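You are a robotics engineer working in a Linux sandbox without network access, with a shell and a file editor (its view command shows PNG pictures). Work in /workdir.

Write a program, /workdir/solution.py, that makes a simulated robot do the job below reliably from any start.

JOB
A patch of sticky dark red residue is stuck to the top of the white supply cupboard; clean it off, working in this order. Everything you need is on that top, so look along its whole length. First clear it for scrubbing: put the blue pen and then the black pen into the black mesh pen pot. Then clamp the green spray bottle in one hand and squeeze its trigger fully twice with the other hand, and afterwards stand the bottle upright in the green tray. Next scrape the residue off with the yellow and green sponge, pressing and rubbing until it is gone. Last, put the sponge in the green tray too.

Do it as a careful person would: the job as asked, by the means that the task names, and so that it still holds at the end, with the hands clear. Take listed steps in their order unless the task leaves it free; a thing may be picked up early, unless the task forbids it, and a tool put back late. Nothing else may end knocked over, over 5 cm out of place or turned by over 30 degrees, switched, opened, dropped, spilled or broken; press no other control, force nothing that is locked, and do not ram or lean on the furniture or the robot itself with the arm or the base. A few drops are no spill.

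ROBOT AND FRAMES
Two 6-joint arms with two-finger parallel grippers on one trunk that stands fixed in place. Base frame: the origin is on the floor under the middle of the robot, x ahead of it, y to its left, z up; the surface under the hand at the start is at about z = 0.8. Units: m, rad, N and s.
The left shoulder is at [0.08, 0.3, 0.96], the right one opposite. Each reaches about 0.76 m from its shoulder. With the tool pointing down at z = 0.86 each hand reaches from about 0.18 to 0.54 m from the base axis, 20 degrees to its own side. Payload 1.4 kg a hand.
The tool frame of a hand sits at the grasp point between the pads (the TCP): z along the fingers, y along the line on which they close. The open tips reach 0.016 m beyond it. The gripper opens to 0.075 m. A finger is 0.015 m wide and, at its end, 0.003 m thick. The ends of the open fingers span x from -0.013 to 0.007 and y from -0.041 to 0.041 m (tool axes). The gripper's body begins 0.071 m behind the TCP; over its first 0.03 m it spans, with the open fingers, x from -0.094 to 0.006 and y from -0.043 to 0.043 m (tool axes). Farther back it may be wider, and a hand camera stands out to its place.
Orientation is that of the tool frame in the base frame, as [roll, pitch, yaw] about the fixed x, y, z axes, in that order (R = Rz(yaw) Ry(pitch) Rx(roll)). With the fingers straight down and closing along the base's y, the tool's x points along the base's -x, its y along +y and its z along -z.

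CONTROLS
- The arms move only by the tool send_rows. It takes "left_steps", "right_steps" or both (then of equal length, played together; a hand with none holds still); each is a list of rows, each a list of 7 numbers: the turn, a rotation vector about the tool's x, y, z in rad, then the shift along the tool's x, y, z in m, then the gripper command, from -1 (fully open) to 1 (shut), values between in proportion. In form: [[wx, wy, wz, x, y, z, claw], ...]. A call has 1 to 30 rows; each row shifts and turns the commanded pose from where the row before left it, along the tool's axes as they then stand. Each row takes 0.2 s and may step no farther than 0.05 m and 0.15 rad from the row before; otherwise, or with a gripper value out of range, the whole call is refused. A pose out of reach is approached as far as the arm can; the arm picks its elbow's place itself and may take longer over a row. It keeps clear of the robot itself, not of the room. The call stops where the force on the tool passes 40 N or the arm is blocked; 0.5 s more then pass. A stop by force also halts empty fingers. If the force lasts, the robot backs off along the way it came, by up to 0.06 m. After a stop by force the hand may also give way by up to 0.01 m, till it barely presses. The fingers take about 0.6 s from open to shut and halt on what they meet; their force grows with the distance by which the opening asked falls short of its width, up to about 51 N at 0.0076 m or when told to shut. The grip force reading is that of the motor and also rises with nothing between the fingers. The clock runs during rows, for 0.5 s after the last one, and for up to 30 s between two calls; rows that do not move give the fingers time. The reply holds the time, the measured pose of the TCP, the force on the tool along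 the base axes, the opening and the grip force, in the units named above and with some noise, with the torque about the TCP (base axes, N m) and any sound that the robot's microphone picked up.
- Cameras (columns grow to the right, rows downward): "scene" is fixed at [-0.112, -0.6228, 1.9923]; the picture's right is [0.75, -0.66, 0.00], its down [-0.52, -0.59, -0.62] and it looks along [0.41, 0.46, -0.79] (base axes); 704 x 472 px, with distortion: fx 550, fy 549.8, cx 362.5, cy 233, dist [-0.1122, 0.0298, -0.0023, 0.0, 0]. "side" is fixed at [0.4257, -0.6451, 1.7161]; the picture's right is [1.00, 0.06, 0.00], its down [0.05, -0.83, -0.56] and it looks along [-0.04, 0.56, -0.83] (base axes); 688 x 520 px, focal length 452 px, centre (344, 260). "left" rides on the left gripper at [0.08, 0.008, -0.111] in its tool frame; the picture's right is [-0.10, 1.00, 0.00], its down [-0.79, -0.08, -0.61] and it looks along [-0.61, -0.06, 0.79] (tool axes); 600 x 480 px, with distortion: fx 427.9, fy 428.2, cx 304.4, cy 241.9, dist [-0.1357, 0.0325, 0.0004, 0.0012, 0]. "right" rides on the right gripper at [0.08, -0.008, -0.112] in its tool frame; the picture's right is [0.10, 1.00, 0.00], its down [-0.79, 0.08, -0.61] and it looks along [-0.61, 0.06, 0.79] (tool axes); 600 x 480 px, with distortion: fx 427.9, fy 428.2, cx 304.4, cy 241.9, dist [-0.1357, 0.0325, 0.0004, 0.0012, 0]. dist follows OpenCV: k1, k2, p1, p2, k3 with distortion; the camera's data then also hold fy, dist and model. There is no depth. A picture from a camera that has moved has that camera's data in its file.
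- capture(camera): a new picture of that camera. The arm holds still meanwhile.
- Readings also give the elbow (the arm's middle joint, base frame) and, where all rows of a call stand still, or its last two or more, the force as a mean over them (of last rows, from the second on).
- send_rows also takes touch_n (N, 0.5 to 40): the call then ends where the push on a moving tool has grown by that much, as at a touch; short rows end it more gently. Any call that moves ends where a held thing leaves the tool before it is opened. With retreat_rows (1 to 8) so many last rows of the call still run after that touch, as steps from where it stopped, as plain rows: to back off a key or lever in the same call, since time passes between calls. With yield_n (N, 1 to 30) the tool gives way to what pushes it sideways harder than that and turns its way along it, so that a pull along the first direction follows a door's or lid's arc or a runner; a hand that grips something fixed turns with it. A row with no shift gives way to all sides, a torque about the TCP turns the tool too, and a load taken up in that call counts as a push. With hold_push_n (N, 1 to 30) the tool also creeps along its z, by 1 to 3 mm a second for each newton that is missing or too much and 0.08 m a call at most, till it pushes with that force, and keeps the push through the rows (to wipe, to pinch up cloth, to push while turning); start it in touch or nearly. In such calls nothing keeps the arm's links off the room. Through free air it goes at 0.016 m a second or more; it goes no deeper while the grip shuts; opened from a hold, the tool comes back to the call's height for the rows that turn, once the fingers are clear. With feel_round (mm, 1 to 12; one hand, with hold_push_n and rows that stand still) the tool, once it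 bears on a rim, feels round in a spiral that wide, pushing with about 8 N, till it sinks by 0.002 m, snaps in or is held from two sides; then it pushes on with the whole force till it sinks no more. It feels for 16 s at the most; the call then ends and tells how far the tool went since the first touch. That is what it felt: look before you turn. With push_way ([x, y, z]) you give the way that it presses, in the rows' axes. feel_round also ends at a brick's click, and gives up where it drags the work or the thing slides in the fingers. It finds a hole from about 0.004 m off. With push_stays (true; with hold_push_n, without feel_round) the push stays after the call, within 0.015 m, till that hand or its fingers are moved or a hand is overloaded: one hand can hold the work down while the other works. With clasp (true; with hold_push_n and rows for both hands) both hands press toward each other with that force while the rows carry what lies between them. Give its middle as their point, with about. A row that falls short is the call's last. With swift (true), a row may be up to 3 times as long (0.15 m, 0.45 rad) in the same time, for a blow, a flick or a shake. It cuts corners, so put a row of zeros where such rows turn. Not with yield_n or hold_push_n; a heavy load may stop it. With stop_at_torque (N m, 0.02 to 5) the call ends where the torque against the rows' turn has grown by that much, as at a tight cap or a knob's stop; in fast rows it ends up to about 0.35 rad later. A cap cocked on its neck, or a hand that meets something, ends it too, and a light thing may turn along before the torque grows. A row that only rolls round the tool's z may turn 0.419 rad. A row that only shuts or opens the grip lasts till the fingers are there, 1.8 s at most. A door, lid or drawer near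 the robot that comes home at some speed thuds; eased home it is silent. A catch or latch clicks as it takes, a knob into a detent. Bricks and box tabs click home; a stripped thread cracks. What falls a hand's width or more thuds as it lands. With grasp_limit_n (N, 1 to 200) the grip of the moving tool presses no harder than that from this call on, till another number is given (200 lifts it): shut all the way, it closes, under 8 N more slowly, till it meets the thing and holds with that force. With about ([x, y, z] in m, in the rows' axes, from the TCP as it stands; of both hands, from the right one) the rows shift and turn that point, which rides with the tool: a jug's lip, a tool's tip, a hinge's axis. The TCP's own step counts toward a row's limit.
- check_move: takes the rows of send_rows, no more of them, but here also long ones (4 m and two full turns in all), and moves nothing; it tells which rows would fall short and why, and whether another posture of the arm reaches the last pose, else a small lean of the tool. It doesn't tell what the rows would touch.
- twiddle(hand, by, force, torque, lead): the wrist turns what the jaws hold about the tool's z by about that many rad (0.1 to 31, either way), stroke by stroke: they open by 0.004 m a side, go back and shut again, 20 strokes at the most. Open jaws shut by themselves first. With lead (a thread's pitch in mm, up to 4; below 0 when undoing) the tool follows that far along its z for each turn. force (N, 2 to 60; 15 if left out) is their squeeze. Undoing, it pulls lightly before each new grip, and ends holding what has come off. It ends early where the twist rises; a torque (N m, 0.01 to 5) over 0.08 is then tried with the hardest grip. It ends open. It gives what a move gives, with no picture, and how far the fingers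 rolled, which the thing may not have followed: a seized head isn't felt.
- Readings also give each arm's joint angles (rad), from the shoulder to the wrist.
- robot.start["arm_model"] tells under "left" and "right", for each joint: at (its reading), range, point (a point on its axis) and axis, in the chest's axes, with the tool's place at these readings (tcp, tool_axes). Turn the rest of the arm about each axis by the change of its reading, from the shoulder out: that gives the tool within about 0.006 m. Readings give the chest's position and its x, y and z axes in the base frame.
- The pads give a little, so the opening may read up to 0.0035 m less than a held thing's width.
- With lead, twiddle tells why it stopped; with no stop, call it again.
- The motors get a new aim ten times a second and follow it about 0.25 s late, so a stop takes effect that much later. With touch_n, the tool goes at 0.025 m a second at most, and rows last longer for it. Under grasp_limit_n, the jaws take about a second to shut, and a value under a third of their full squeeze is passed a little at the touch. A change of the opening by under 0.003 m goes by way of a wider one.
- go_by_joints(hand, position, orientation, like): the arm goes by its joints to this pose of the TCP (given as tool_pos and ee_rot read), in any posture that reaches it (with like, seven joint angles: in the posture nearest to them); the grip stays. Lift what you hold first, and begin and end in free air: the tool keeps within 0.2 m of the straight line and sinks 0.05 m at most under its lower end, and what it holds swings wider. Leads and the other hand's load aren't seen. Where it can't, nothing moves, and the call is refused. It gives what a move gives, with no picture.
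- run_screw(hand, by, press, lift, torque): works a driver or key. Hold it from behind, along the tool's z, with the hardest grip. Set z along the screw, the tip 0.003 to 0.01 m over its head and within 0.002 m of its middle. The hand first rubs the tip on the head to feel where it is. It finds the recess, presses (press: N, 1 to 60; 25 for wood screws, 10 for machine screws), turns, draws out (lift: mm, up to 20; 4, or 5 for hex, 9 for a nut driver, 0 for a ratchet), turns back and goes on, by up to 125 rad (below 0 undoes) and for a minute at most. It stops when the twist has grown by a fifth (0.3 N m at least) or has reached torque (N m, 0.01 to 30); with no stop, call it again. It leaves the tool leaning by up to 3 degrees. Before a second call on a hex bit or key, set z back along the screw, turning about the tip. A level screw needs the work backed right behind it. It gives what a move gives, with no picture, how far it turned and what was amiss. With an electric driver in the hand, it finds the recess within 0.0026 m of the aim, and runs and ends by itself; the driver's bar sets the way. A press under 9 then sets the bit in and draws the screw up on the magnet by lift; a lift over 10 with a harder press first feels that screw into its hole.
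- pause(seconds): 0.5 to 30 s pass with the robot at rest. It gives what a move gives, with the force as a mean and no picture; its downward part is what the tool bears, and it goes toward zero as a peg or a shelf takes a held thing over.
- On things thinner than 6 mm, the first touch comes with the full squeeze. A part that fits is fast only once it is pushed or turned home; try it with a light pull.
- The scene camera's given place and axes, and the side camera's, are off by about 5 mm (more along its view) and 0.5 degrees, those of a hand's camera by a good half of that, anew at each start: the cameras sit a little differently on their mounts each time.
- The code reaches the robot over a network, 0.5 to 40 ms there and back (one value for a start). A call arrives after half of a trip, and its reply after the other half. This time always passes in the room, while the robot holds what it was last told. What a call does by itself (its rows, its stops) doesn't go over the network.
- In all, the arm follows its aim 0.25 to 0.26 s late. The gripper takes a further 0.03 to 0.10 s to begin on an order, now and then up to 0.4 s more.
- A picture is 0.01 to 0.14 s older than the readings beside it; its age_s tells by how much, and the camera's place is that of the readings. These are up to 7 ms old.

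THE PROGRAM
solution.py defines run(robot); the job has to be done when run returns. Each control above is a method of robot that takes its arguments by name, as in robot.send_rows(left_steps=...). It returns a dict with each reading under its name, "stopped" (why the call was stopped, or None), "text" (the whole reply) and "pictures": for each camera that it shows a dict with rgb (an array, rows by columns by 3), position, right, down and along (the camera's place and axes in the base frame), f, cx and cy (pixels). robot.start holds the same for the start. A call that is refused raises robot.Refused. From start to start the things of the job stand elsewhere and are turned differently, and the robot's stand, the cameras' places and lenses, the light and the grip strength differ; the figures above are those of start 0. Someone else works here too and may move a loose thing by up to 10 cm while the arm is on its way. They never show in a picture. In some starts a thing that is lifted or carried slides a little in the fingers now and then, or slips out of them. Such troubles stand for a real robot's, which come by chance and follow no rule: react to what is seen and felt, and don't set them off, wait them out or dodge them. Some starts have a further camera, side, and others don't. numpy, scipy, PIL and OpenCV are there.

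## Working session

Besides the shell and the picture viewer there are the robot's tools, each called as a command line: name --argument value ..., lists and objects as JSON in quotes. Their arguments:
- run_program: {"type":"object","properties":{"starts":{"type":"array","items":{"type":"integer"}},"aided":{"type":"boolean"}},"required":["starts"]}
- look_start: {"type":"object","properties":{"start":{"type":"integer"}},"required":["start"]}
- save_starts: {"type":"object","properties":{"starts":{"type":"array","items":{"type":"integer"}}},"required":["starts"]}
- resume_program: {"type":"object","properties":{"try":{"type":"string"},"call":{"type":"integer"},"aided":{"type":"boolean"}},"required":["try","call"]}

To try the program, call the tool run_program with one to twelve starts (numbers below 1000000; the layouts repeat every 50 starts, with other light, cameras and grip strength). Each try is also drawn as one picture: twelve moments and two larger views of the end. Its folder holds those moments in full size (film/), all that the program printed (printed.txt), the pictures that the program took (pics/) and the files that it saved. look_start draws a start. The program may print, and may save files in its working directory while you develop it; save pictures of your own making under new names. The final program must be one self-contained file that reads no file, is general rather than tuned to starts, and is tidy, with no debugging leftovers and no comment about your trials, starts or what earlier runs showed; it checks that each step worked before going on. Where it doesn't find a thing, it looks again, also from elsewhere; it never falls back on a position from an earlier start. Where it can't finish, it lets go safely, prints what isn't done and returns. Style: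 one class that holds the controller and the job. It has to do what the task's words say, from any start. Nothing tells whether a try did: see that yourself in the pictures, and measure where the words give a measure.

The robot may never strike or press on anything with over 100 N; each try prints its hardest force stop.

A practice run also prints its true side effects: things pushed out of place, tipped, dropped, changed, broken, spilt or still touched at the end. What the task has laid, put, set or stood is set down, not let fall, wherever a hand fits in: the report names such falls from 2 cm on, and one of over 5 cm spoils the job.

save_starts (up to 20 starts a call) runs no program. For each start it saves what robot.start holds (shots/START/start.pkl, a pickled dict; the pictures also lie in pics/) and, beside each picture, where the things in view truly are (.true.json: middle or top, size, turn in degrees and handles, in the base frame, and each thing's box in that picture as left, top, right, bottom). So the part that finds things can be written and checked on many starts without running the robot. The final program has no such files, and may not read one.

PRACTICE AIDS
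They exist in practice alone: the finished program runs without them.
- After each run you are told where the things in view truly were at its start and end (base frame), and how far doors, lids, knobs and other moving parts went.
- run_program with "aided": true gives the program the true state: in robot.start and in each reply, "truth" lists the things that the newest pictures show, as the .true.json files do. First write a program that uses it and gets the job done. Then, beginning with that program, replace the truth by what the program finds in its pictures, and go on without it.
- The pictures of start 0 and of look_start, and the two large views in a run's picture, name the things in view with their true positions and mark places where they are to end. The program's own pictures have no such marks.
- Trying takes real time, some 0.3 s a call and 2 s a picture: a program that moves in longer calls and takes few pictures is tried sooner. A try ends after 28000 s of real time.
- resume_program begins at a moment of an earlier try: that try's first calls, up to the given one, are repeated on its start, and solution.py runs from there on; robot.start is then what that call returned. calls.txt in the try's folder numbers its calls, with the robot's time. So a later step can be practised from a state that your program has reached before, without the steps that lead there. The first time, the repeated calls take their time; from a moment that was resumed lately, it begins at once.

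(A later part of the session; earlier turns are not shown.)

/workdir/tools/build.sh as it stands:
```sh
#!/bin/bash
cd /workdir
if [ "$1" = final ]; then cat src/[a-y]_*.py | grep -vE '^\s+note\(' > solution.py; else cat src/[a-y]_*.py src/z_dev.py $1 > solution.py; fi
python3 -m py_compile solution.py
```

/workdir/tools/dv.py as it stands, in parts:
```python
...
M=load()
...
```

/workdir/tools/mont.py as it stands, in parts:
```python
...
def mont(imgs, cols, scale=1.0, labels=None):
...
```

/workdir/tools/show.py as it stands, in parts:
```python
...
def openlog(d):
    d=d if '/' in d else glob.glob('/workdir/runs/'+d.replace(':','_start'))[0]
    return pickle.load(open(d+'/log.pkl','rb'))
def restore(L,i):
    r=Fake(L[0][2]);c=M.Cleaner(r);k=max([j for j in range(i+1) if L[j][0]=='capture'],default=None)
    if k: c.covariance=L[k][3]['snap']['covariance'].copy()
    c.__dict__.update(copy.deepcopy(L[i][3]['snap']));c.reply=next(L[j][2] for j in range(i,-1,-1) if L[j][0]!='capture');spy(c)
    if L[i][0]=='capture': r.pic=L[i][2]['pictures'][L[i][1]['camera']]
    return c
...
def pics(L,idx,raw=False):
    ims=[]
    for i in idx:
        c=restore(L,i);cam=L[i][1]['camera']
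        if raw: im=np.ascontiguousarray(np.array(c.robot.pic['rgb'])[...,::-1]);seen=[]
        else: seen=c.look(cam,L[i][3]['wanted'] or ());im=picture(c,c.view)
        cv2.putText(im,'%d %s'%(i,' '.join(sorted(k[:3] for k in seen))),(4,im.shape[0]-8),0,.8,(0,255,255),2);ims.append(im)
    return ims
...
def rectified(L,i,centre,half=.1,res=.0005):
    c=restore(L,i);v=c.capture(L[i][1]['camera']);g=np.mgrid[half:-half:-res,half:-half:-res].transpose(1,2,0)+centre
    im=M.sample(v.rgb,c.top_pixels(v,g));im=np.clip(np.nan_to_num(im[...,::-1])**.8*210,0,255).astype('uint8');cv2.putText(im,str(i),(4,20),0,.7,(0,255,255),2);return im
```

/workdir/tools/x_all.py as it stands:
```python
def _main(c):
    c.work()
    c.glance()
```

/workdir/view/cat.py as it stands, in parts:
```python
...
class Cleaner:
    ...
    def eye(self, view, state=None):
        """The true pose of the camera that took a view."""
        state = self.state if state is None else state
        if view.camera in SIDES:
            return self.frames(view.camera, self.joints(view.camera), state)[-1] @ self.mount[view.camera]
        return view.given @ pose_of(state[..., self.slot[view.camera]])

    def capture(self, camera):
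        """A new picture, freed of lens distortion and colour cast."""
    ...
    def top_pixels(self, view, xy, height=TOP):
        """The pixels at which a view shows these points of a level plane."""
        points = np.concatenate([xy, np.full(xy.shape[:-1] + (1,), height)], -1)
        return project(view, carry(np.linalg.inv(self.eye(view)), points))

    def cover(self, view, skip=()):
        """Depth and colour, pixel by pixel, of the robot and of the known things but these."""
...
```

```bash
cd /workdir; ls runs | tail -20; ls runs/047* | head -30; cat tools/show.py; cat /tmp/t73.py; cat tools/mont.py
```

```text
038_start39
039_start36
040_start36
041_start38
042_start36
043_start36
045_start36
046_start36
047_start112
047_start113
047_start80
047_start81
047_start82
047_start83
047_start84
047_start85
047_start86
047_start87
047_start88
047_start89
runs/047_start112:
calls.txt
film
film.png
log.pkl
notes.txt
pics
printed.txt
solution.py

runs/047_start113:
calls.txt
film
film.png
log.pkl
notes.txt
pics
printed.txt
solution.py

runs/047_start80:
calls.txt
film
film.png
log.pkl
notes.txt
pics
printed.txt
solution.py

"""show.py run [first last] : list the calls;  show.py run pics i j k.. [-r raw] [-sN scale] : redo these looks with the current code"""
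import sys;sys.path.insert(0,'/workdir/tools')
from dv import *
import copy
def openlog(d):
    d=d if '/' in d else glob.glob('/workdir/runs/'+d.replace(':','_start'))[0]
    return pickle.load(open(d+'/log.pkl','rb'))
def restore(L,i):
    r=Fake(L[0][2]);c=M.Cleaner(r);k=max([j for j in range(i+1) if L[j][0]=='capture'],default=None)
    if k: c.covariance=L[k][3]['snap']['covariance'].copy()
    c.__dict__.update(copy.deepcopy(L[i][3]['snap']));c.reply=next(L[j][2] for j in range(i,-1,-1) if L[j][0]!='capture');spy(c)
    if L[i][0]=='capture': r.pic=L[i][2]['pictures'][L[i][1]['camera']]
    return c
def listing(L,a=1,b=None):
    for i,(n,kw,rep,note) in list(enumerate(L))[a:b]:
        fn='<'.join(f for f in note['fn'] if f not in('hop','send','follow','capture','look','run','g'))[:44]
        if n=='capture':
            c=restore(L,i);seen=c.look(kw['camera'],note['wanted'] or ());print(i,'PIC',kw['camera'],fn,'::',versus(c,rep.get('truth',[]),seen),'UNSEEN' if set(c.holder)-seen else '');continue
        c=restore(L,i);h=next((k[:-6] for k in kw if k.endswith('_steps')),kw.get('hand','left'))
        print(i,h[0],len(kw.get(h+'_steps',[])),fn,'t%.0f'%rep['time'],np.round(c.tool(h)[:3,3],3),'miss',np.round(1e3*(M.forward(h,c.joints(h))-M.forward(h,c.target[h]))[:3,3]).astype(int),'op %.4f gf %.0f'%(rep[h+'_opening'],rep[h+'_grasp_force']),'F',np.round(rep[h+'_ft_force']).astype(int),(rep['stopped'] or '')[:70],*[l[:60] for l in rep['text'].split('\n') if 'heard' in l or 'out of reach' in l])
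def pics(L,idx,raw=False):
    ims=[]
    for i in idx:
        c=restore(L,i);cam=L[i][1]['camera']
        if raw: im=np.ascontiguousarray(np.array(c.robot.pic['rgb'])[...,::-1]);seen=[]
        else: seen=c.look(cam,L[i][3]['wanted'] or ());im=picture(c,c.view)
        cv2.putText(im,'%d %s'%(i,' '.join(sorted(k[:3] for k in seen))),(4,im.shape[0]-8),0,.8,(0,255,255),2);ims.append(im)
    return ims
if __name__=='__main__':
    a=[x for x in sys.argv[1:] if x[0]!='-'];o=[x for x in sys.argv[1:] if x[0]=='-'];L=openlog(a[0])
    if a[1:2]==['pics']:
        idx=[j for x in a[2:] for j in (range(int(x.split(':')[0]),min(len(L),int(x.split(':')[1])+1)) if ':' in x else [int(x)]) if L[j][0]=='capture']
        if '-h' in o: idx=[j for j in idx if L[j][1]['camera'] in M.SIDES]
        sc=next((float(x[2:]) for x in o if x[1]=='s'),.6);cv2.imwrite('/workdir/view/a.png',mont(pics(L,idx,'-r' in o),min(len(idx),int(2.5/sc)),sc))
    else: listing(L,*map(int,a[1:]))
def rectified(L,i,centre,half=.1,res=.0005):
    c=restore(L,i);v=c.capture(L[i][1]['camera']);g=np.mgrid[half:-half:-res,half:-half:-res].transpose(1,2,0)+centre
    im=M.sample(v.rgb,c.top_pixels(v,g));im=np.clip(np.nan_to_num(im[...,::-1])**.8*210,0,255).astype('uint8');cv2.putText(im,str(i),(4,20),0,.7,(0,255,255),2);return im
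"""last scrub-check pictures of runs without a log, rectified with the given camera data"""
import sys,glob,json,cv2,numpy as np;sys.path.insert(0,'/workdir/tools')
from mont import mont
ims=[]
for a in sys.argv[1:]:
    d='/workdir/runs/'+a.replace(':','_start');fs=sorted(glob.glob(d+'/pics/*.png'));cams=[f.split('_')[-1][:-4] for f in fs]
    num=[int(f.split('/')[-1][:3]) for f in fs]
    # the last left picture that follows a long run of strokes, and those right after it
    k=max(i for i in range(1,len(fs)) if cams[i]=='left' and num[i]-num[i-1]>25)
    sel=[k]
    while cams[sel[-1]+1]=='left': sel.append(sel[-1]+1)
    for i in sel[:2]:
        j=json.load(open(fs[i][:-4]+'.json'));im=cv2.imread(fs[i])
        g=np.mgrid[.66:.26:-.001,.05:-.35:-.001].transpose(1,2,0);P=np.dstack([g,np.full(g.shape[:2],.8)]).reshape(-1,3)-j['position']
        Q=P@np.array([j['right'],j['down'],j['along']]).T;x=Q[:,:2]/np.maximum(Q[:,2:],1e-3);r=(x**2).sum(1,keepdims=True)
        px=(x*(1+j['dist'][0]*r+j['dist'][1]*r*r)*j['f']+(j['cx'],j['cy'])).reshape(400,400,2).astype('f')
        o=cv2.remap(im,px,None,cv2.INTER_LINEAR).astype('f');w=np.percentile(o[o.sum(2)>0],85,axis=0);o=np.clip(o/w*215,0,255).astype('uint8')
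        cv2.putText(o,a+' #%d'%num[i],(5,20),0,.6,(0,255,0),2);ims.append(o)
cv2.imwrite('/workdir/view/a.png',mont(ims,4,1))
import sys, cv2, numpy as np
def mont(imgs, cols, scale=1.0, labels=None):
    ims=[]
    for i,im in enumerate(imgs):
        im=cv2.resize(im,None,fx=scale,fy=scale,interpolation=cv2.INTER_AREA if scale<1 else cv2.INTER_CUBIC)
        if labels: cv2.putText(im,str(labels[i]),(4,16),cv2.FONT_HERSHEY_SIMPLEX,0.55,(0,255,255),1,cv2.LINE_AA)
        ims.append(im)
    h=max(i.shape[0] for i in ims); w=max(i.shape[1] for i in ims)
    rows=(len(ims)+cols-1)//cols
    out=np.zeros((rows*h,cols*w,3),np.uint8)
    for i,im in enumerate(ims):
        r,c=divmod(i,cols); out[r*h:r*h+im.shape[0],c*w:c*w+im.shape[1]]=im
    return out
if __name__=='__main__':
    out,cols,scale=sys.argv[1],int(sys.argv[2]),float(sys.argv[3])
    fs=sys.argv[4:]
    cv2.imwrite(out,mont([cv2.imread(f) for f in fs],cols,scale,['/'.join(f.split('/')[-3:]).replace('pics/','').replace('.png','') for f in fs]))
```

```bash
cd /workdir; for s in 80 82; do grep -H clings runs/047_start$s/notes.txt; done; python3 - <<'E'
import sys;sys.path.insert(0,'/workdir/tools')
from show import *
import re
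ims=[]
for s in (80,82,81):
    L=openlog('047:%d'%s)
    for l in open('/workdir/runs/047_start%d/notes.txt'%s):
        if 'clings' in l:
            i=int(l.split(':')[0])-1
            print(s,i,L[i][0],L[i][1])
            ims+=pics(L,[i],True)
cv2.imwrite('/workdir/view/a.png',mont(ims,3,.8))
E
```

```text
runs/047_start80/notes.txt:314: clings 0.467
runs/047_start82/notes.txt:307: clings 0.3623
80 313 capture {'camera': 'right'}
82 306 capture {'camera': 'right'}
81 291 capture {'camera': 'right'}
```

View /workdir/view/a.png

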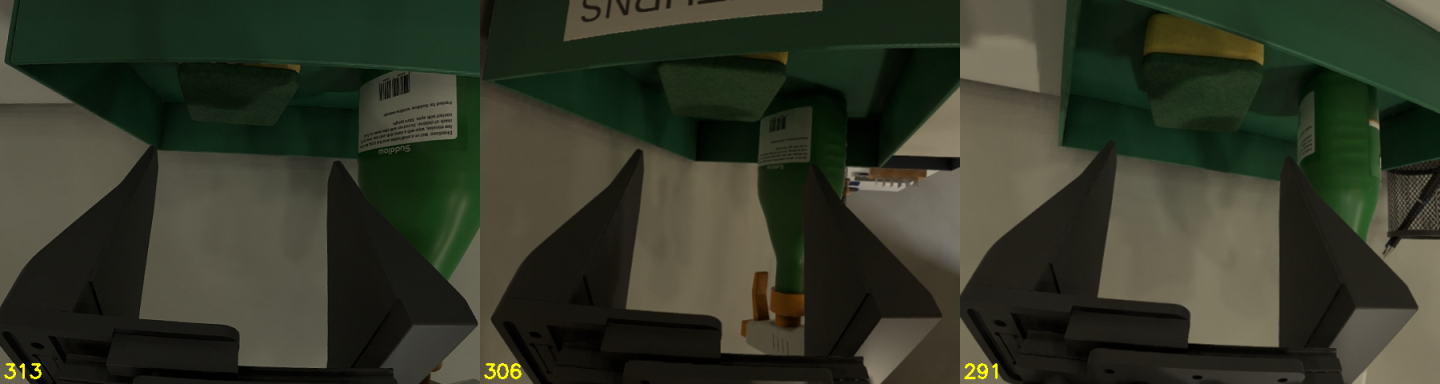

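```bash
cd /workdir; tools/build.sh final; cp solution.py /tmp/final_047.py; grep -nE 'note|truth|pickle' solution.py; awk 'length>120' solution.py; wc -l solution.py; tools/build.sh tools/x_all.py
```

```text
1681 solution.py
```

run_program --starts '[114,115,116,117,118,119,120,121,122,123,124,125]' --aided true

```text
start 114: the program ran to its end; ended at 621 s after 359 calls; force stops 0; side effects: none; picture: runs/048_start114/film.png
truly, at the start (base frame, m): pen middle [0.337, 0.202, 0.805], turned 76.0 degrees; pen pot middle [0.493, 0.232, 0.849], turned 31.0 degrees; pen middle [0.396, 0.004, 0.805], turned -125.0 degrees; small spray bottle middle [0.334, -0.106, 0.912], turned -6.0 degrees; small spray bottle trigger middle [0.303, -0.103, 0.98], turned to -0.0 degrees (shut 0.0, open 20.0); returns tray top [0.57, -0.06, 0.803], turned 0.0 degrees; sponge middle [0.5, -0.287, 0.816]; returns tray middle [0.57, -0.06, 0.825], turned 180.0 degrees; whiteboard wiper middle [0.57, -0.4, 0.814], turned -180.0 degrees; packed tray middle [0.426, 0.5, 0.755], turned -90.0 degrees; right supply cupboard door middle [0.275, -0.299, 0.541], turned to 0.0 degrees (shut 0.0, open 108.0); left supply cupboard door middle [0.275, 0.099, 0.541], turned to 0.0 degrees (shut 0.0, open 108.0)
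truly, at the end (base frame, m): pen middle [0.498, 0.225, 0.863], turned -21.0 degrees; pen pot middle [0.493, 0.232, 0.849], turned 31.0 degrees; pen middle [0.502, 0.238, 0.864], turned 150.0 degrees; small spray bottle middle [0.564, -0.005, 0.915], turned 157.0 degrees; small spray bottle trigger middle [0.592, -0.017, 0.983], turned to -0.0 degrees (shut 0.0, open 20.0); returns tray top [0.57, -0.06, 0.803], turned 0.0 degrees; sponge middle [0.564, -0.113, 0.819]; returns tray middle [0.57, -0.06, 0.825], turned 180.0 degrees
truly, parts that move: small spray bottle trigger turns from 0 (shut) to 20 (open) degrees: -0 at the start, -0 to 20 on the way, -0 at the end; right supply cupboard door turns from 0 (shut) to 108 (open) degrees: 0 at the start, 0 to 0 on the way, 0 at the end; left supply cupboard door turns from 0 (shut) to 108 (open) degrees: 0 at the start, 0 to 0 on the way, 0 at the end
setback: the black pen slipped out of the fingers
all done
cpu 86

start 115: the program ran to its end; ended at 653 s after 384 calls; force stops 0; side effects: none; picture: runs/048_start115/film.png
truly, at the start (base frame, m): pen middle [0.366, 0.154, 0.805], turned 107.0 degrees; pen pot middle [0.524, 0.31, 0.849], turned 90.0 degrees; pen middle [0.486, 0.162, 0.805], turned 87.0 degrees; small spray bottle middle [0.403, -0.04, 0.912], turned 13.0 degrees; small spray bottle trigger middle [0.373, -0.047, 0.98], turned to -0.0 degrees (shut 0.0, open 20.0); returns tray top [0.632, 0.017, 0.803], turned 174.0 degrees; sponge middle [0.403, -0.311, 0.816]; returns tray middle [0.632, 0.017, 0.825], turned -6.0 degrees; whiteboard wiper middle [0.62, -0.35, 0.814], turned -180.0 degrees; packed tray middle [0.476, 0.55, 0.755], turned -90.0 degrees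; right supply cupboard door middle [0.325, -0.249, 0.541], turned to 0.0 degrees (shut 0.0, open 108.0); left supply cupboard door middle [0.325, 0.149, 0.541], turned to 0.0 degrees (shut 0.0, open 108.0)
truly, at the end (base frame, m): pen middle [0.53, 0.307, 0.863], turned -176.0 degrees; pen pot middle [0.524, 0.31, 0.849], turned 90.0 degrees; pen middle [0.53, 0.321, 0.863], turned 180.0 degrees; small spray bottle middle [0.63, 0.075, 0.915], turned 160.0 degrees; small spray bottle trigger middle [0.659, 0.064, 0.983], turned to -0.0 degrees (shut 0.0, open 20.0); returns tray top [0.633, 0.017, 0.803], turned 174.0 degrees; sponge middle [0.627, -0.031, 0.819]; returns tray middle [0.633, 0.017, 0.825], turned -6.0 degrees
truly, parts that move: small spray bottle trigger turns from 0 (shut) to 20 (open) degrees: -0 at the start, -0 to 20 on the way, -0 at the end; right supply cupboard door turns from 0 (shut) to 108 (open) degrees: 0 at the start, 0 to 0 on the way, 0 at the end; left supply cupboard door turns from 0 (shut) to 108 (open) degrees: 0 at the start, 0 to 0 on the way, 0 at the end
all done
cpu 78

start 116: the program ran to its end; ended at 631 s after 350 calls; force stops 0; side effects: none; picture: runs/048_start116/film.png
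truly, at the start (base frame, m): pen middle [0.459, 0.106, 0.805], turned 92.0 degrees; pen pot middle [0.677, 0.249, 0.849], turned -7.0 degrees; pen middle [0.423, -0.009, 0.805], turned 170.0 degrees; small spray bottle middle [0.448, -0.1, 0.912], turned -180.0 degrees; small spray bottle trigger middle [0.479, -0.1, 0.98], turned to -0.0 degrees (shut 0.0, open 20.0); returns tray top [0.62, -0.06, 0.803], turned 0.0 degrees; sponge middle [0.492, -0.332, 0.816]; returns tray middle [0.62, -0.06, 0.825], turned 180.0 degrees; whiteboard wiper middle [0.62, -0.4, 0.814], turned -180.0 degrees; packed tray middle [0.476, 0.5, 0.755], turned -90.0 degrees; right supply cupboard door middle [0.325, -0.299, 0.541], turned to 0.0 degrees (shut 0.0, open 108.0); left supply cupboard door middle [0.325, 0.099, 0.541], turned to 0.0 degrees (shut 0.0, open 108.0)
truly, at the end (base frame, m): pen middle [0.695, 0.232, 0.873], turned -29.0 degrees; pen pot middle [0.677, 0.249, 0.849], turned -7.0 degrees; pen middle [0.685, 0.253, 0.863], turned 147.0 degrees; small spray bottle middle [0.623, 0.005, 0.915], turned -157.0 degrees; small spray bottle trigger middle [0.651, 0.018, 0.983], turned to -0.0 degrees (shut 0.0, open 20.0); returns tray top [0.62, -0.06, 0.803], turned 0.0 degrees; sponge middle [0.618, -0.109, 0.819]; returns tray middle [0.62, -0.06, 0.825], turned 180.0 degrees
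truly, parts that move: small spray bottle trigger turns from 0 (shut) to 20 (open) degrees: -0 at the start, -0 to 20 on the way, -0 at the end; right supply cupboard door turns from 0 (shut) to 108 (open) degrees: 0 at the start, 0 to 0 on the way, 0 at the end; left supply cupboard door turns from 0 (shut) to 108 (open) degrees: 0 at the start, 0 to 0 on the way, 0 at the end
all done
cpu 79

start 117: the program ran to its end; ended at 392 s after 233 calls; force stops 0; side effects: none; picture: runs/048_start117/film.png
truly, at the start (base frame, m): pen middle [0.516, 0.196, 0.805], turned 151.0 degrees; pen pot middle [0.677, 0.152, 0.849], turned -180.0 degrees; pen middle [0.429, 0.036, 0.805], turned 26.0 degrees; small spray bottle middle [0.448, -0.1, 0.912], turned -180.0 degrees; small spray bottle trigger middle [0.479, -0.1, 0.98], turned to -0.0 degrees (shut 0.0, open 20.0); returns tray top [0.643, -0.093, 0.803], turned -3.0 degrees; sponge middle [0.386, -0.344, 0.816]; returns tray middle [0.643, -0.093, 0.825], turned 177.0 degrees; whiteboard wiper middle [0.62, -0.4, 0.814], turned -180.0 degrees; packed tray middle [0.476, 0.5, 0.755], turned -90.0 degrees; right supply cupboard door middle [0.325, -0.299, 0.541], turned to 0.0 degrees (shut 0.0, open 108.0); left supply cupboard door middle [0.325, 0.099, 0.541], turned to 0.0 degrees (shut 0.0, open 108.0)
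truly, at the end (base frame, m): pen middle [0.684, 0.155, 0.862], turned 166.0 degrees; pen pot middle [0.677, 0.152, 0.849], turned -180.0 degrees; pen middle [0.694, 0.139, 0.871], turned 180.0 degrees; small spray bottle middle [0.637, -0.043, 0.915], turned -154.0 degrees; small spray bottle trigger middle [0.665, -0.029, 0.983], turned to -0.0 degrees (shut 0.0, open 20.0); returns tray top [0.643, -0.093, 0.803], turned -3.0 degrees; sponge middle [0.646, -0.146, 0.819]; returns tray middle [0.643, -0.093, 0.825], turned 177.0 degrees
truly, parts that move: small spray bottle trigger turns from 0 (shut) to 20 (open) degrees: -0 at the start, -0 to 20 on the way, -0 at the end; right supply cupboard door turns from 0 (shut) to 108 (open) degrees: 0 at the start, 0 to 0 on the way, 0 at the end; left supply cupboard door turns from 0 (shut) to 108 (open) degrees: 0 at the start, 0 to 0 on the way, 0 at the end
setback: the blue pen slipped out of the fingers
all done
cpu 66

start 118: the program ran to its end; ended at 650 s after 387 calls; force stops 0; side effects: none; picture: runs/048_start118/film.png
truly, at the start (base frame, m): pen middle [0.525, 0.336, 0.805], turned -157.0 degrees; pen pot middle [0.566, 0.228, 0.849], turned 90.0 degrees; pen middle [0.393, 0.116, 0.805], turned 70.0 degrees; small spray bottle middle [0.421, 0.002, 0.912], turned 4.0 degrees; small spray bottle trigger middle [0.39, 0.001, 0.98], turned to -0.0 degrees (shut 0.0, open 20.0); returns tray top [0.62, 0.04, 0.803], turned 0.0 degrees; sponge middle [0.425, -0.287, 0.816]; returns tray middle [0.62, 0.04, 0.825], turned 180.0 degrees; packed tray middle [0.476, 0.6, 0.755], turned -90.0 degrees; whiteboard wiper middle [0.62, -0.3, 0.814], turned -180.0 degrees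; right supply cupboard door middle [0.325, -0.199, 0.541], turned to 0.0 degrees (shut 0.0, open 108.0)
truly, at the end (base frame, m): pen middle [0.572, 0.233, 0.862], turned 175.0 degrees; pen pot middle [0.566, 0.228, 0.849], turned 90.0 degrees; pen middle [0.584, 0.216, 0.871], turned 13.0 degrees; small spray bottle middle [0.646, 0.095, 0.915], turned 154.0 degrees; small spray bottle trigger middle [0.674, 0.081, 0.983], turned to -0.0 degrees (shut 0.0, open 20.0); returns tray top [0.62, 0.04, 0.803], turned 0.0 degrees; sponge middle [0.63, 0.01, 0.819]; returns tray middle [0.62, 0.04, 0.825], turned 180.0 degrees
truly, parts that move: small spray bottle trigger turns from 0 (shut) to 20 (open) degrees: -0 at the start, -0 to 20 on the way, -0 at the end; right supply cupboard door turns from 0 (shut) to 108 (open) degrees: 0 at the start, 0 to 0 on the way, 0 at the end; left supply cupboard door turns from 0 (shut) to 108 (open) degrees: 0 at the start, 0 to 0 on the way, 0 at the end
all done
cpu 69

start 119: the program ran to its end; ended at 501 s after 297 calls; force stops 0; side effects: none; picture: runs/048_start119/film.png
truly, at the start (base frame, m): pen middle [0.505, 0.227, 0.805], turned -135.0 degrees; pen pot middle [0.637, 0.203, 0.849], turned -172.0 degrees; pen middle [0.436, 0.141, 0.805], turned 0.0 degrees; small spray bottle middle [0.523, -0.015, 0.912], turned 88.0 degrees; small spray bottle trigger middle [0.522, -0.046, 0.98], turned to -0.0 degrees (shut 0.0, open 20.0); returns tray top [0.67, -0.01, 0.803], turned 0.0 degrees; sponge middle [0.441, -0.277, 0.816]; returns tray middle [0.67, -0.01, 0.825], turned 180.0 degrees; whiteboard wiper middle [0.67, -0.35, 0.814], turned -180.0 degrees; packed tray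 middle [0.526, 0.55, 0.755], turned -90.0 degrees; right supply cupboard door middle [0.375, -0.249, 0.541], turned to 0.0 degrees (shut 0.0, open 108.0); left supply cupboard door middle [0.375, 0.149, 0.541], turned to 0.0 degrees (shut 0.0, open 108.0)
truly, at the end (base frame, m): pen middle [0.64, 0.211, 0.862], turned -159.0 degrees; pen pot middle [0.637, 0.203, 0.849], turned -172.0 degrees; pen middle [0.646, 0.198, 0.864], turned 29.0 degrees; small spray bottle middle [0.657, 0.047, 0.915], turned 160.0 degrees; small spray bottle trigger middle [0.686, 0.037, 0.983], turned to -0.0 degrees (shut 0.0, open 20.0); returns tray top [0.67, -0.01, 0.803], turned 0.0 degrees; sponge middle [0.673, -0.049, 0.819]; returns tray middle [0.67, -0.01, 0.825], turned 180.0 degrees
truly, parts that move: small spray bottle trigger turns from 0 (shut) to 20 (open) degrees: -0 at the start, -0 to 20 on the way, -0 at the end; right supply cupboard door turns from 0 (shut) to 108 (open) degrees: 0 at the start, 0 to 0 on the way, 0 at the end; left supply cupboard door turns from 0 (shut) to 108 (open) degrees: 0 at the start, 0 to 0 on the way, 0 at the end
setback: the fingers missed the blue pen
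all done
cpu 63

start 120: the program ran to its end; ended at 560 s after 328 calls; force stops 0; side effects: none; picture: runs/048_start120/film.png
truly, at the start (base frame, m): pen middle [0.368, 0.209, 0.805], turned 179.0 degrees; pen pot middle [0.562, 0.289, 0.849], turned 166.0 degrees; pen middle [0.397, 0.094, 0.805], turned -129.0 degrees; small spray bottle middle [0.39, -0.038, 0.912], turned 10.0 degrees; small spray bottle trigger middle [0.359, -0.044, 0.98], turned to -0.0 degrees (shut 0.0, open 20.0); returns tray top [0.57, -0.01, 0.803], turned 0.0 degrees; sponge middle [0.391, -0.326, 0.816]; returns tray middle [0.57, -0.01, 0.825], turned 180.0 degrees; whiteboard wiper middle [0.57, -0.35, 0.814], turned -180.0 degrees; packed tray middle [0.426, 0.55, 0.755], turned -90.0 degrees; right supply cupboard door middle [0.275, -0.249, 0.541], turned to 0.0 degrees (shut 0.0, open 108.0); left supply cupboard door middle [0.275, 0.149, 0.541], turned to 0.0 degrees (shut 0.0, open 108.0)
truly, at the end (base frame, m): pen middle [0.566, 0.293, 0.862], turned -163.0 degrees; pen pot middle [0.562, 0.289, 0.849], turned 166.0 degrees; pen middle [0.573, 0.28, 0.866], turned -141.0 degrees; small spray bottle middle [0.595, 0.044, 0.915], turned 156.0 degrees; small spray bottle trigger middle [0.623, 0.032, 0.983], turned to -0.0 degrees (shut 0.0, open 20.0); returns tray top [0.572, -0.011, 0.803], turned 0.0 degrees; sponge middle [0.563, -0.051, 0.819]; returns tray middle [0.572, -0.011, 0.825], turned 180.0 degrees
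truly, parts that move: small spray bottle trigger turns from 0 (shut) to 20 (open) degrees: -0 at the start, -0 to 20 on the way, -0 at the end; right supply cupboard door turns from 0 (shut) to 108 (open) degrees: 0 at the start, 0 to 0 on the way, 0 at the end; left supply cupboard door turns from 0 (shut) to 108 (open) degrees: 0 at the start, 0 to 0 on the way, 0 at the end
all done
cpu 74

start 121: the program ran to its end; ended at 594 s after 340 calls; force stops 0; side effects: none; picture: runs/048_start121/film.png
truly, at the start (base frame, m): pen middle [0.519, 0.281, 0.805], turned -178.0 degrees; pen pot middle [0.687, 0.256, 0.849], turned -105.0 degrees; pen middle [0.451, 0.198, 0.805], turned -159.0 degrees; small spray bottle middle [0.467, 0.039, 0.912], turned 94.0 degrees; small spray bottle trigger middle [0.468, 0.008, 0.98], turned to -0.0 degrees (shut 0.0, open 20.0); returns tray top [0.62, -0.01, 0.803], turned 0.0 degrees; sponge middle [0.392, -0.299, 0.816]; returns tray middle [0.62, -0.01, 0.825], turned 180.0 degrees; whiteboard wiper middle [0.62, -0.35, 0.814], turned -180.0 degrees; packed tray middle [0.476, 0.55, 0.755], turned -90.0 degrees; right supply cupboard door middle [0.325, -0.249, 0.541], turned to 0.0 degrees (shut 0.0, open 108.0); left supply cupboard door middle [0.325, 0.149, 0.541], turned to 0.0 degrees (shut 0.0, open 108.0)
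truly, at the end (base frame, m): pen middle [0.695, 0.253, 0.862], turned 121.0 degrees; pen pot middle [0.687, 0.256, 0.849], turned -105.0 degrees; pen middle [0.691, 0.232, 0.872], turned 143.0 degrees; small spray bottle middle [0.619, 0.046, 0.915], turned 156.0 degrees; small spray bottle trigger middle [0.647, 0.034, 0.983], turned to -0.0 degrees (shut 0.0, open 20.0); returns tray top [0.62, -0.01, 0.803], turned 0.0 degrees; sponge middle [0.612, -0.064, 0.819]; returns tray middle [0.62, -0.01, 0.825], turned 180.0 degrees
truly, parts that move: small spray bottle trigger turns from 0 (shut) to 20 (open) degrees: -0 at the start, -0 to 20 on the way, -0 at the end; right supply cupboard door turns from 0 (shut) to 108 (open) degrees: 0 at the start, 0 to 0 on the way, 0 at the end; left supply cupboard door turns from 0 (shut) to 108 (open) degrees: 0 at the start, 0 to 0 on the way, 0 at the end
all done
cpu 69

start 122: the program ran to its end; ended at 570 s after 328 calls; force stops 0; side effects: none; picture: runs/048_start122/film.png
truly, at the start (base frame, m): pen middle [0.448, 0.277, 0.805], turned -8.0 degrees; pen pot middle [0.538, 0.165, 0.849], turned 122.0 degrees; pen middle [0.302, -0.096, 0.805], turned 103.0 degrees; small spray bottle middle [0.399, -0.032, 0.912], turned 65.0 degrees; small spray bottle trigger middle [0.387, -0.06, 0.98], turned to -0.0 degrees (shut 0.0, open 20.0); returns tray top [0.57, -0.06, 0.803], turned 0.0 degrees; sponge middle [0.438, -0.441, 0.816]; returns tray middle [0.57, -0.06, 0.825], turned 180.0 degrees; whiteboard wiper middle [0.57, -0.4, 0.814], turned -180.0 degrees; packed tray middle [0.426, 0.5, 0.755], turned -90.0 degrees; right supply cupboard door middle [0.275, -0.299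, 0.541], turned to 0.0 degrees (shut 0.0, open 108.0); left supply cupboard door middle [0.275, 0.099, 0.541], turned to 0.0 degrees (shut 0.0, open 108.0)
truly, at the end (base frame, m): pen middle [0.541, 0.159, 0.863], turned -34.0 degrees; pen pot middle [0.538, 0.165, 0.849], turned 122.0 degrees; pen middle [0.549, 0.17, 0.863], turned 142.0 degrees; small spray bottle middle [0.584, 0.001, 0.915], turned 161.0 degrees; small spray bottle trigger middle [0.613, -0.009, 0.983], turned to -0.0 degrees (shut 0.0, open 20.0); returns tray top [0.571, -0.061, 0.803], turned 0.0 degrees; sponge middle [0.563, -0.1, 0.819]; returns tray middle [0.571, -0.061, 0.825], turned 180.0 degrees
truly, parts that move: small spray bottle trigger turns from 0 (shut) to 20 (open) degrees: -0 at the start, -0 to 20 on the way, -0 at the end; right supply cupboard door turns from 0 (shut) to 108 (open) degrees: 0 at the start, 0 to 0 on the way, 0 at the end; left supply cupboard door turns from 0 (shut) to 108 (open) degrees: 0 at the start, 0 to 0 on the way, 0 at the end
setback: the blue pen has moved
all done
cpu 73

start 123: the program ran to its end; ended at 563 s after 317 calls; force stops 0; side effects: none; picture: runs/048_start123/film.png
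truly, at the start (base frame, m): pen middle [0.402, 0.249, 0.805], turned 115.0 degrees; pen pot middle [0.596, 0.222, 0.849], turned 176.0 degrees; pen middle [0.354, 0.059, 0.805], turned 119.0 degrees; small spray bottle middle [0.398, -0.05, 0.912], turned -180.0 degrees; small spray bottle trigger middle [0.429, -0.05, 0.98], turned to -0.0 degrees (shut 0.0, open 20.0); returns tray top [0.57, -0.01, 0.803], turned 0.0 degrees; sponge middle [0.399, -0.333, 0.816]; returns tray middle [0.57, -0.01, 0.825], turned 180.0 degrees; whiteboard wiper middle [0.57, -0.35, 0.814], turned -180.0 degrees; packed tray middle [0.426, 0.55, 0.755], turned -90.0 degrees; right supply cupboard door middle [0.275, -0.249, 0.541], turned to 0.0 degrees (shut 0.0, open 108.0); left supply cupboard door middle [0.275, 0.149, 0.541], turned to 0.0 degrees (shut 0.0, open 108.0)
truly, at the end (base frame, m): pen middle [0.601, 0.229, 0.862], turned -173.0 degrees; pen pot middle [0.596, 0.222, 0.849], turned 176.0 degrees; pen middle [0.605, 0.214, 0.864], turned -161.0 degrees; small spray bottle middle [0.567, 0.055, 0.915], turned -156.0 degrees; small spray bottle trigger middle [0.595, 0.068, 0.983], turned to -0.0 degrees (shut 0.0, open 20.0); returns tray top [0.57, -0.01, 0.803], turned 0.0 degrees; sponge middle [0.597, -0.051, 0.819]; returns tray middle [0.57, -0.01, 0.825], turned 180.0 degrees
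truly, parts that move: small spray bottle trigger turns from 0 (shut) to 20 (open) degrees: -0 at the start, -0 to 20 on the way, -0 at the end; right supply cupboard door turns from 0 (shut) to 108 (open) degrees: 0 at the start, 0 to 0 on the way, 0 at the end; left supply cupboard door turns from 0 (shut) to 108 (open) degrees: 0 at the start, 0 to 0 on the way, 0 at the end
all done
cpu 80

start 124: the program ran to its end; ended at 779 s after 449 calls; force stops 0; side effects: none; picture: runs/048_start124/film.png
truly, at the start (base frame, m): pen middle [0.351, 0.256, 0.805], turned 80.0 degrees; pen pot middle [0.619, 0.293, 0.849], turned -86.0 degrees; pen middle [0.417, 0.083, 0.805], turned -50.0 degrees; small spray bottle middle [0.414, -0.044, 0.912], turned -6.0 degrees; small spray bottle trigger middle [0.383, -0.041, 0.98], turned to -0.0 degrees (shut 0.0, open 20.0); returns tray top [0.639, -0.03, 0.803], turned -177.0 degrees; sponge middle [0.451, -0.3, 0.816]; returns tray middle [0.639, -0.03, 0.825], turned 3.0 degrees; whiteboard wiper middle [0.62, -0.35, 0.814], turned -180.0 degrees; packed tray middle [0.476, 0.55, 0.755], turned -90.0 degrees; right supply cupboard door middle [0.325, -0.249, 0.541], turned to 0.0 degrees (shut 0.0, open 108.0); left supply cupboard door middle [0.325, 0.149, 0.541], turned to 0.0 degrees (shut 0.0, open 108.0)
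truly, at the end (base frame, m): pen middle [0.625, 0.286, 0.863], turned -6.0 degrees; pen pot middle [0.619, 0.293, 0.849], turned -86.0 degrees; pen middle [0.638, 0.297, 0.869], turned -18.0 degrees; small spray bottle middle [0.665, 0.026, 0.915], turned 152.0 degrees; small spray bottle trigger middle [0.692, 0.011, 0.983], turned to -0.0 degrees (shut 0.0, open 20.0); returns tray top [0.64, -0.03, 0.803], turned -177.0 degrees; sponge middle [0.63, -0.063, 0.819]; returns tray middle [0.64, -0.03, 0.825], turned 3.0 degrees
truly, parts that move: small spray bottle trigger turns from 0 (shut) to 20 (open) degrees: -0 at the start, -0 to 20 on the way, -0 at the end; right supply cupboard door turns from 0 (shut) to 108 (open) degrees: 0 at the start, 0 to 0 on the way, 0 at the end; left supply cupboard door turns from 0 (shut) to 108 (open) degrees: 0 at the start, 0 to 0 on the way, 0 at the end
all done
cpu 78

start 125: the program ran to its end; ended at 584 s after 327 calls; force stops 0; side effects: none; picture: runs/048_start125/film.png
truly, at the start (base frame, m): pen middle [0.383, 0.226, 0.805], turned 142.0 degrees; pen pot middle [0.529, 0.237, 0.849], turned -89.0 degrees; pen middle [0.373, -0.028, 0.805], turned -85.0 degrees; small spray bottle middle [0.448, -0.05, 0.912], turned -180.0 degrees; small spray bottle trigger middle [0.479, -0.05, 0.98], turned to -0.0 degrees (shut 0.0, open 20.0); returns tray top [0.62, -0.01, 0.803], turned 0.0 degrees; sponge middle [0.424, -0.278, 0.816]; returns tray middle [0.62, -0.01, 0.825], turned 180.0 degrees; whiteboard wiper middle [0.62, -0.35, 0.814], turned -180.0 degrees; packed tray middle [0.476, 0.55, 0.755], turned -90.0 degrees; right supply cupboard door middle [0.325, -0.249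, 0.541], turned to 0.0 degrees (shut 0.0, open 108.0); left supply cupboard door middle [0.325, 0.149, 0.541], turned to 0.0 degrees (shut 0.0, open 108.0)
truly, at the end (base frame, m): pen middle [0.536, 0.242, 0.862], turned 173.0 degrees; pen pot middle [0.529, 0.237, 0.849], turned -89.0 degrees; pen middle [0.533, 0.229, 0.863], turned 165.0 degrees; small spray bottle middle [0.615, 0.047, 0.915], turned 158.0 degrees; small spray bottle trigger middle [0.643, 0.035, 0.983], turned to -0.0 degrees (shut 0.0, open 20.0); returns tray top [0.62, -0.01, 0.803], turned 0.0 degrees; sponge middle [0.606, -0.066, 0.819]; returns tray middle [0.62, -0.01, 0.825], turned 180.0 degrees
truly, parts that move: small spray bottle trigger turns from 0 (shut) to 20 (open) degrees: -0 at the start, -0 to 20 on the way, -0 at the end; right supply cupboard door turns from 0 (shut) to 108 (open) degrees: 0 at the start, 0 to 0 on the way, 0 at the end; left supply cupboard door turns from 0 (shut) to 108 (open) degrees: 0 at the start, 0 to 0 on the way, 0 at the end
all done
cpu 76
```

```bash
cd /workdir; cat /tmp/t46.py; for s in 114 115 116 117 118 119 120 121 122 123 124 125; do echo $s $(grep -E 'marks|squeeze|clings' runs/048_start$s/notes.txt | awk '{printf "%s:%s ", substr($2,1,2), $3}'); done
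```

```text
import sys;sys.path.insert(0,'/workdir/tools')
from show import *
ims=[]
for d in sys.argv[1:]:
    L=openlog(d);res=L[-1][3]['snap']['residue']
    idx=[i for i,(n,kw,rep,note) in enumerate(L) if n=='capture' and 'marks' in note['fn']]
    im=rectified(L,idx[-1],res-(0,.05),.16,.0008);cv2.putText(im,d,(60,20),0,.6,(0,255,0),2)
    cv2.ellipse(im,(200-62,200),(112,87),0,0,360,(255,200,0),1);ims.append(im)
cv2.imwrite('view/a.png',mont(ims,4,1))
114 sq:0.0523 sq:0.0524 ma:227 ma:0 ma:29 ma:0 cl:1.001
115 sq:0.0521 sq:0.052 ma:319 ma:68 ma:53 ma:71 ma:21 ma:0 cl:1.004
116 sq:0.0528 sq:0.0524 ma:354 ma:54 ma:68 ma:0 cl:0.9842
117 sq:0.0527 sq:0.0525 ma:0 cl:0.9736
118 sq:0.0526 sq:0.0523 ma:380 ma:116 ma:38 ma:18 ma:0 cl:0.9857
119 sq:0.0524 sq:0.0527 ma:286 ma:64 ma:0 cl:0.9907
120 sq:0.0525 sq:0.0526 ma:407 ma:516 ma:64 ma:0 cl:1.021
121 sq:0.0527 sq:0.0525 ma:171 ma:145 ma:186 ma:32 ma:33 ma:0 cl:0.6544
122 sq:0.0523 sq:0.0527 ma:249 ma:34 ma:0 cl:1.008
123 sq:0.0524 sq:0.0521 ma:174 ma:61 ma:0 ma:0 cl:0.9797
124 sq:0.0527 sq:0.0526 ma:240 ma:65 ma:38 ma:41 ma:26 ma:32 ma:36 ma:0 cl:1
125 sq:0.0522 sq:0.0527 ma:135 ma:112 ma:152 ma:16 ma:0 ma:0 cl:0.9918
```

```bash
cd /workdir; python3 /tmp/t46.py 048:114 048:115 048:116 048:117 048:118 048:119 048:120 048:121 048:122 048:123 048:124 048:125
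```

```text
(no output)
```

View /workdir/view/a.png

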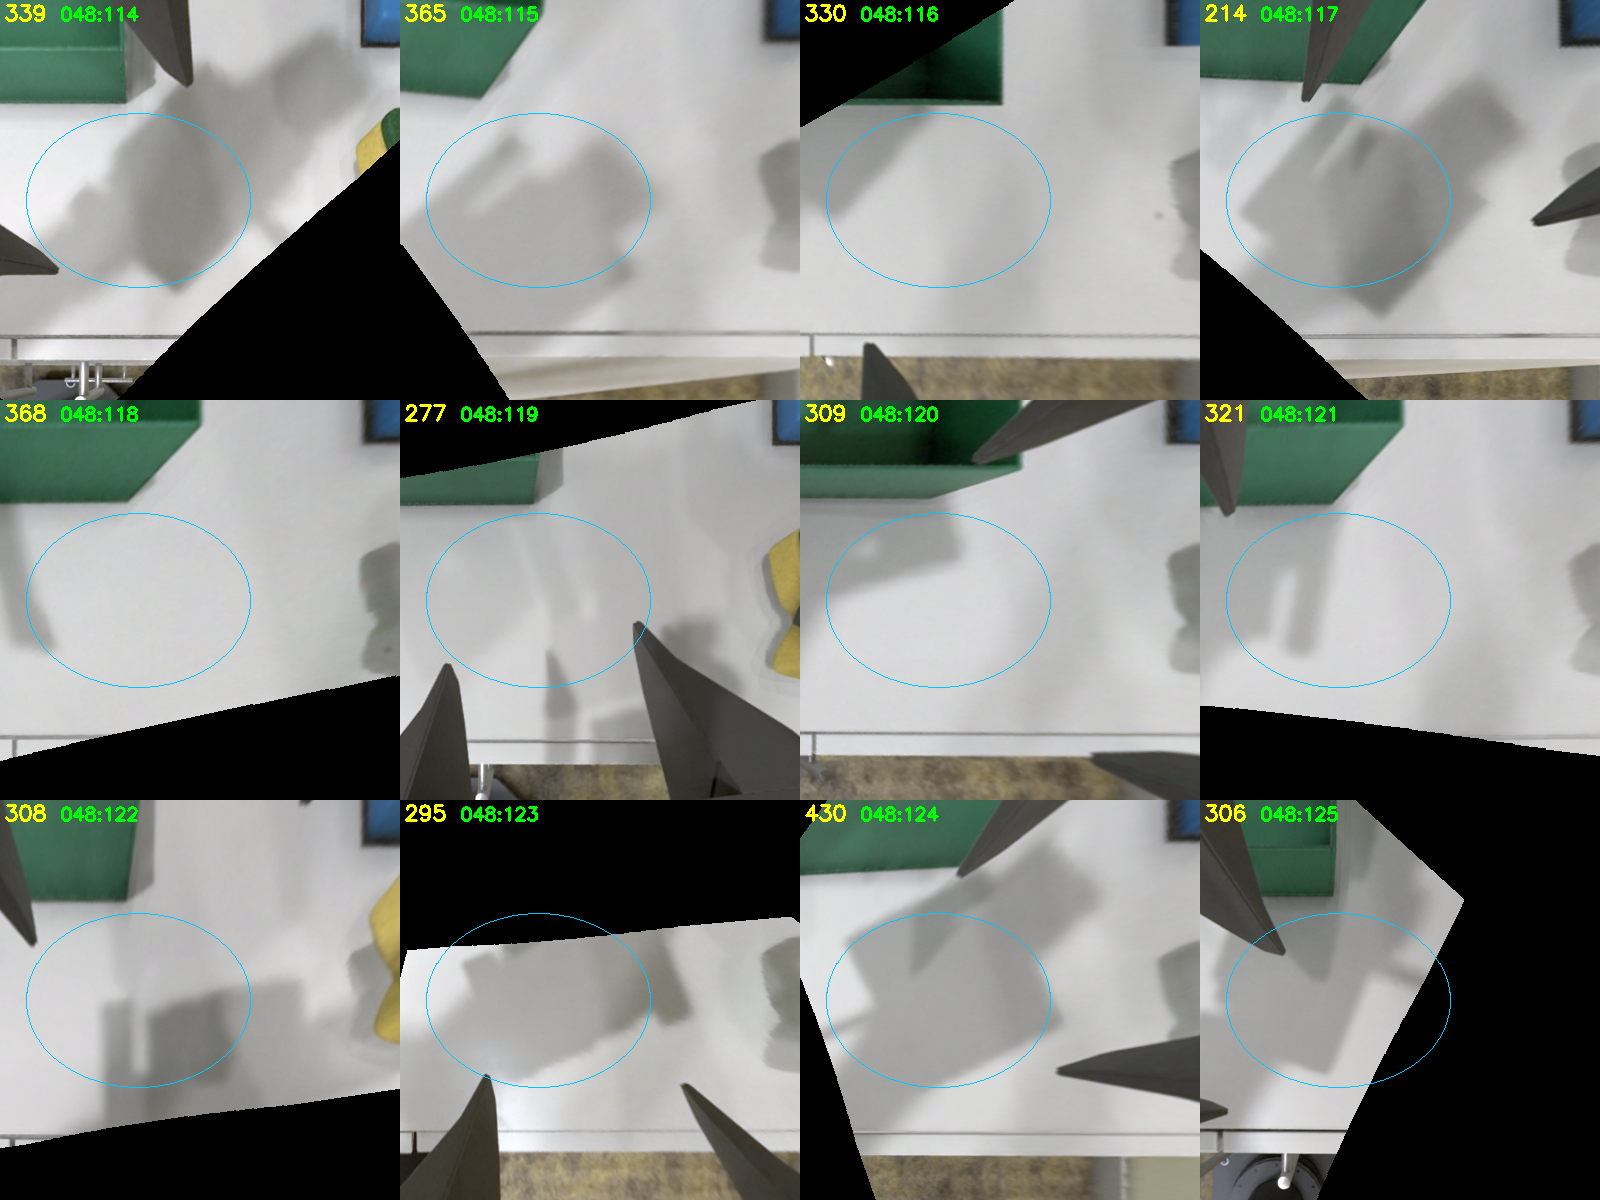

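```bash
cd /workdir; cat > /tmp/t80.py <<'E'
import sys;sys.path.insert(0,'/workdir/tools')
from show import *
ims=[]
for d,off in (('048:116',(-0.012,-0.177)),('048:118',(-0.04,-0.2))):
    L=openlog(d);res=L[-1][3]['snap']['residue'];print(d,res,res+off)
    idx=[i for i,(n,kw,rep,note) in enumerate(L) if n=='capture' and kw['camera'] in M.SIDES]
    good=[]
    for i in idx:
        c=restore(L,i);v=c.capture(L[i][1]['camera']);p=c.top_pixels(v,(res+off)[None,None])[0,0]
        dist=np.linalg.norm(c.eye(v)[:3,3]-(*(res+off),.8))
        z=(np.linalg.inv(c.eye(v))@np.r_[res+off,.8,1])[2]
        if z>0 and 10<p[0]<590 and 10<p[1]<470 and dist<.55 and c.cover(v)[0][int(p[1]),int(p[0])]>50: good.append(i)
    print(good,[L[i][3]['fn'][2:5] for i in good])
    sel=good if len(good)<=12 else [good[int(k)] for k in np.linspace(0,len(good)-1,12)]
    row=[rectified(L,i,res+off,.05,.0004) for i in sel]
    ims+=row+[np.zeros_like(row[0])]*(12-len(row))
cv2.imwrite('view/a.png',mont(ims,6,1))
E
python3 /tmp/t80.py
```

```text
048:116 [ 0.444 -0.201] [ 0.432 -0.378]
[10, 103, 192, 195, 197, 200, 233, 265, 297, 330] [['inspect', 'survey', 'get_ready'], ['inspect', 'survey', 'tour'], ['inspect', 'survey', 'tour'], ['check', 'reach_for', 'take_sponge'], ['check', 'reach_for', 'take_sponge'], ['check', 'reach_for', 'take_sponge'], ['inspect', 'marks', 'scrub'], ['inspect', 'marks', 'scrub'], ['inspect', 'marks', 'scrub'], ['inspect', 'marks', 'scrub']]
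048:118 [ 0.447 -0.101] [ 0.407 -0.301]
[245, 368] [['inspect', 'marks', 'scrub'], ['inspect', 'marks', 'scrub']]
```

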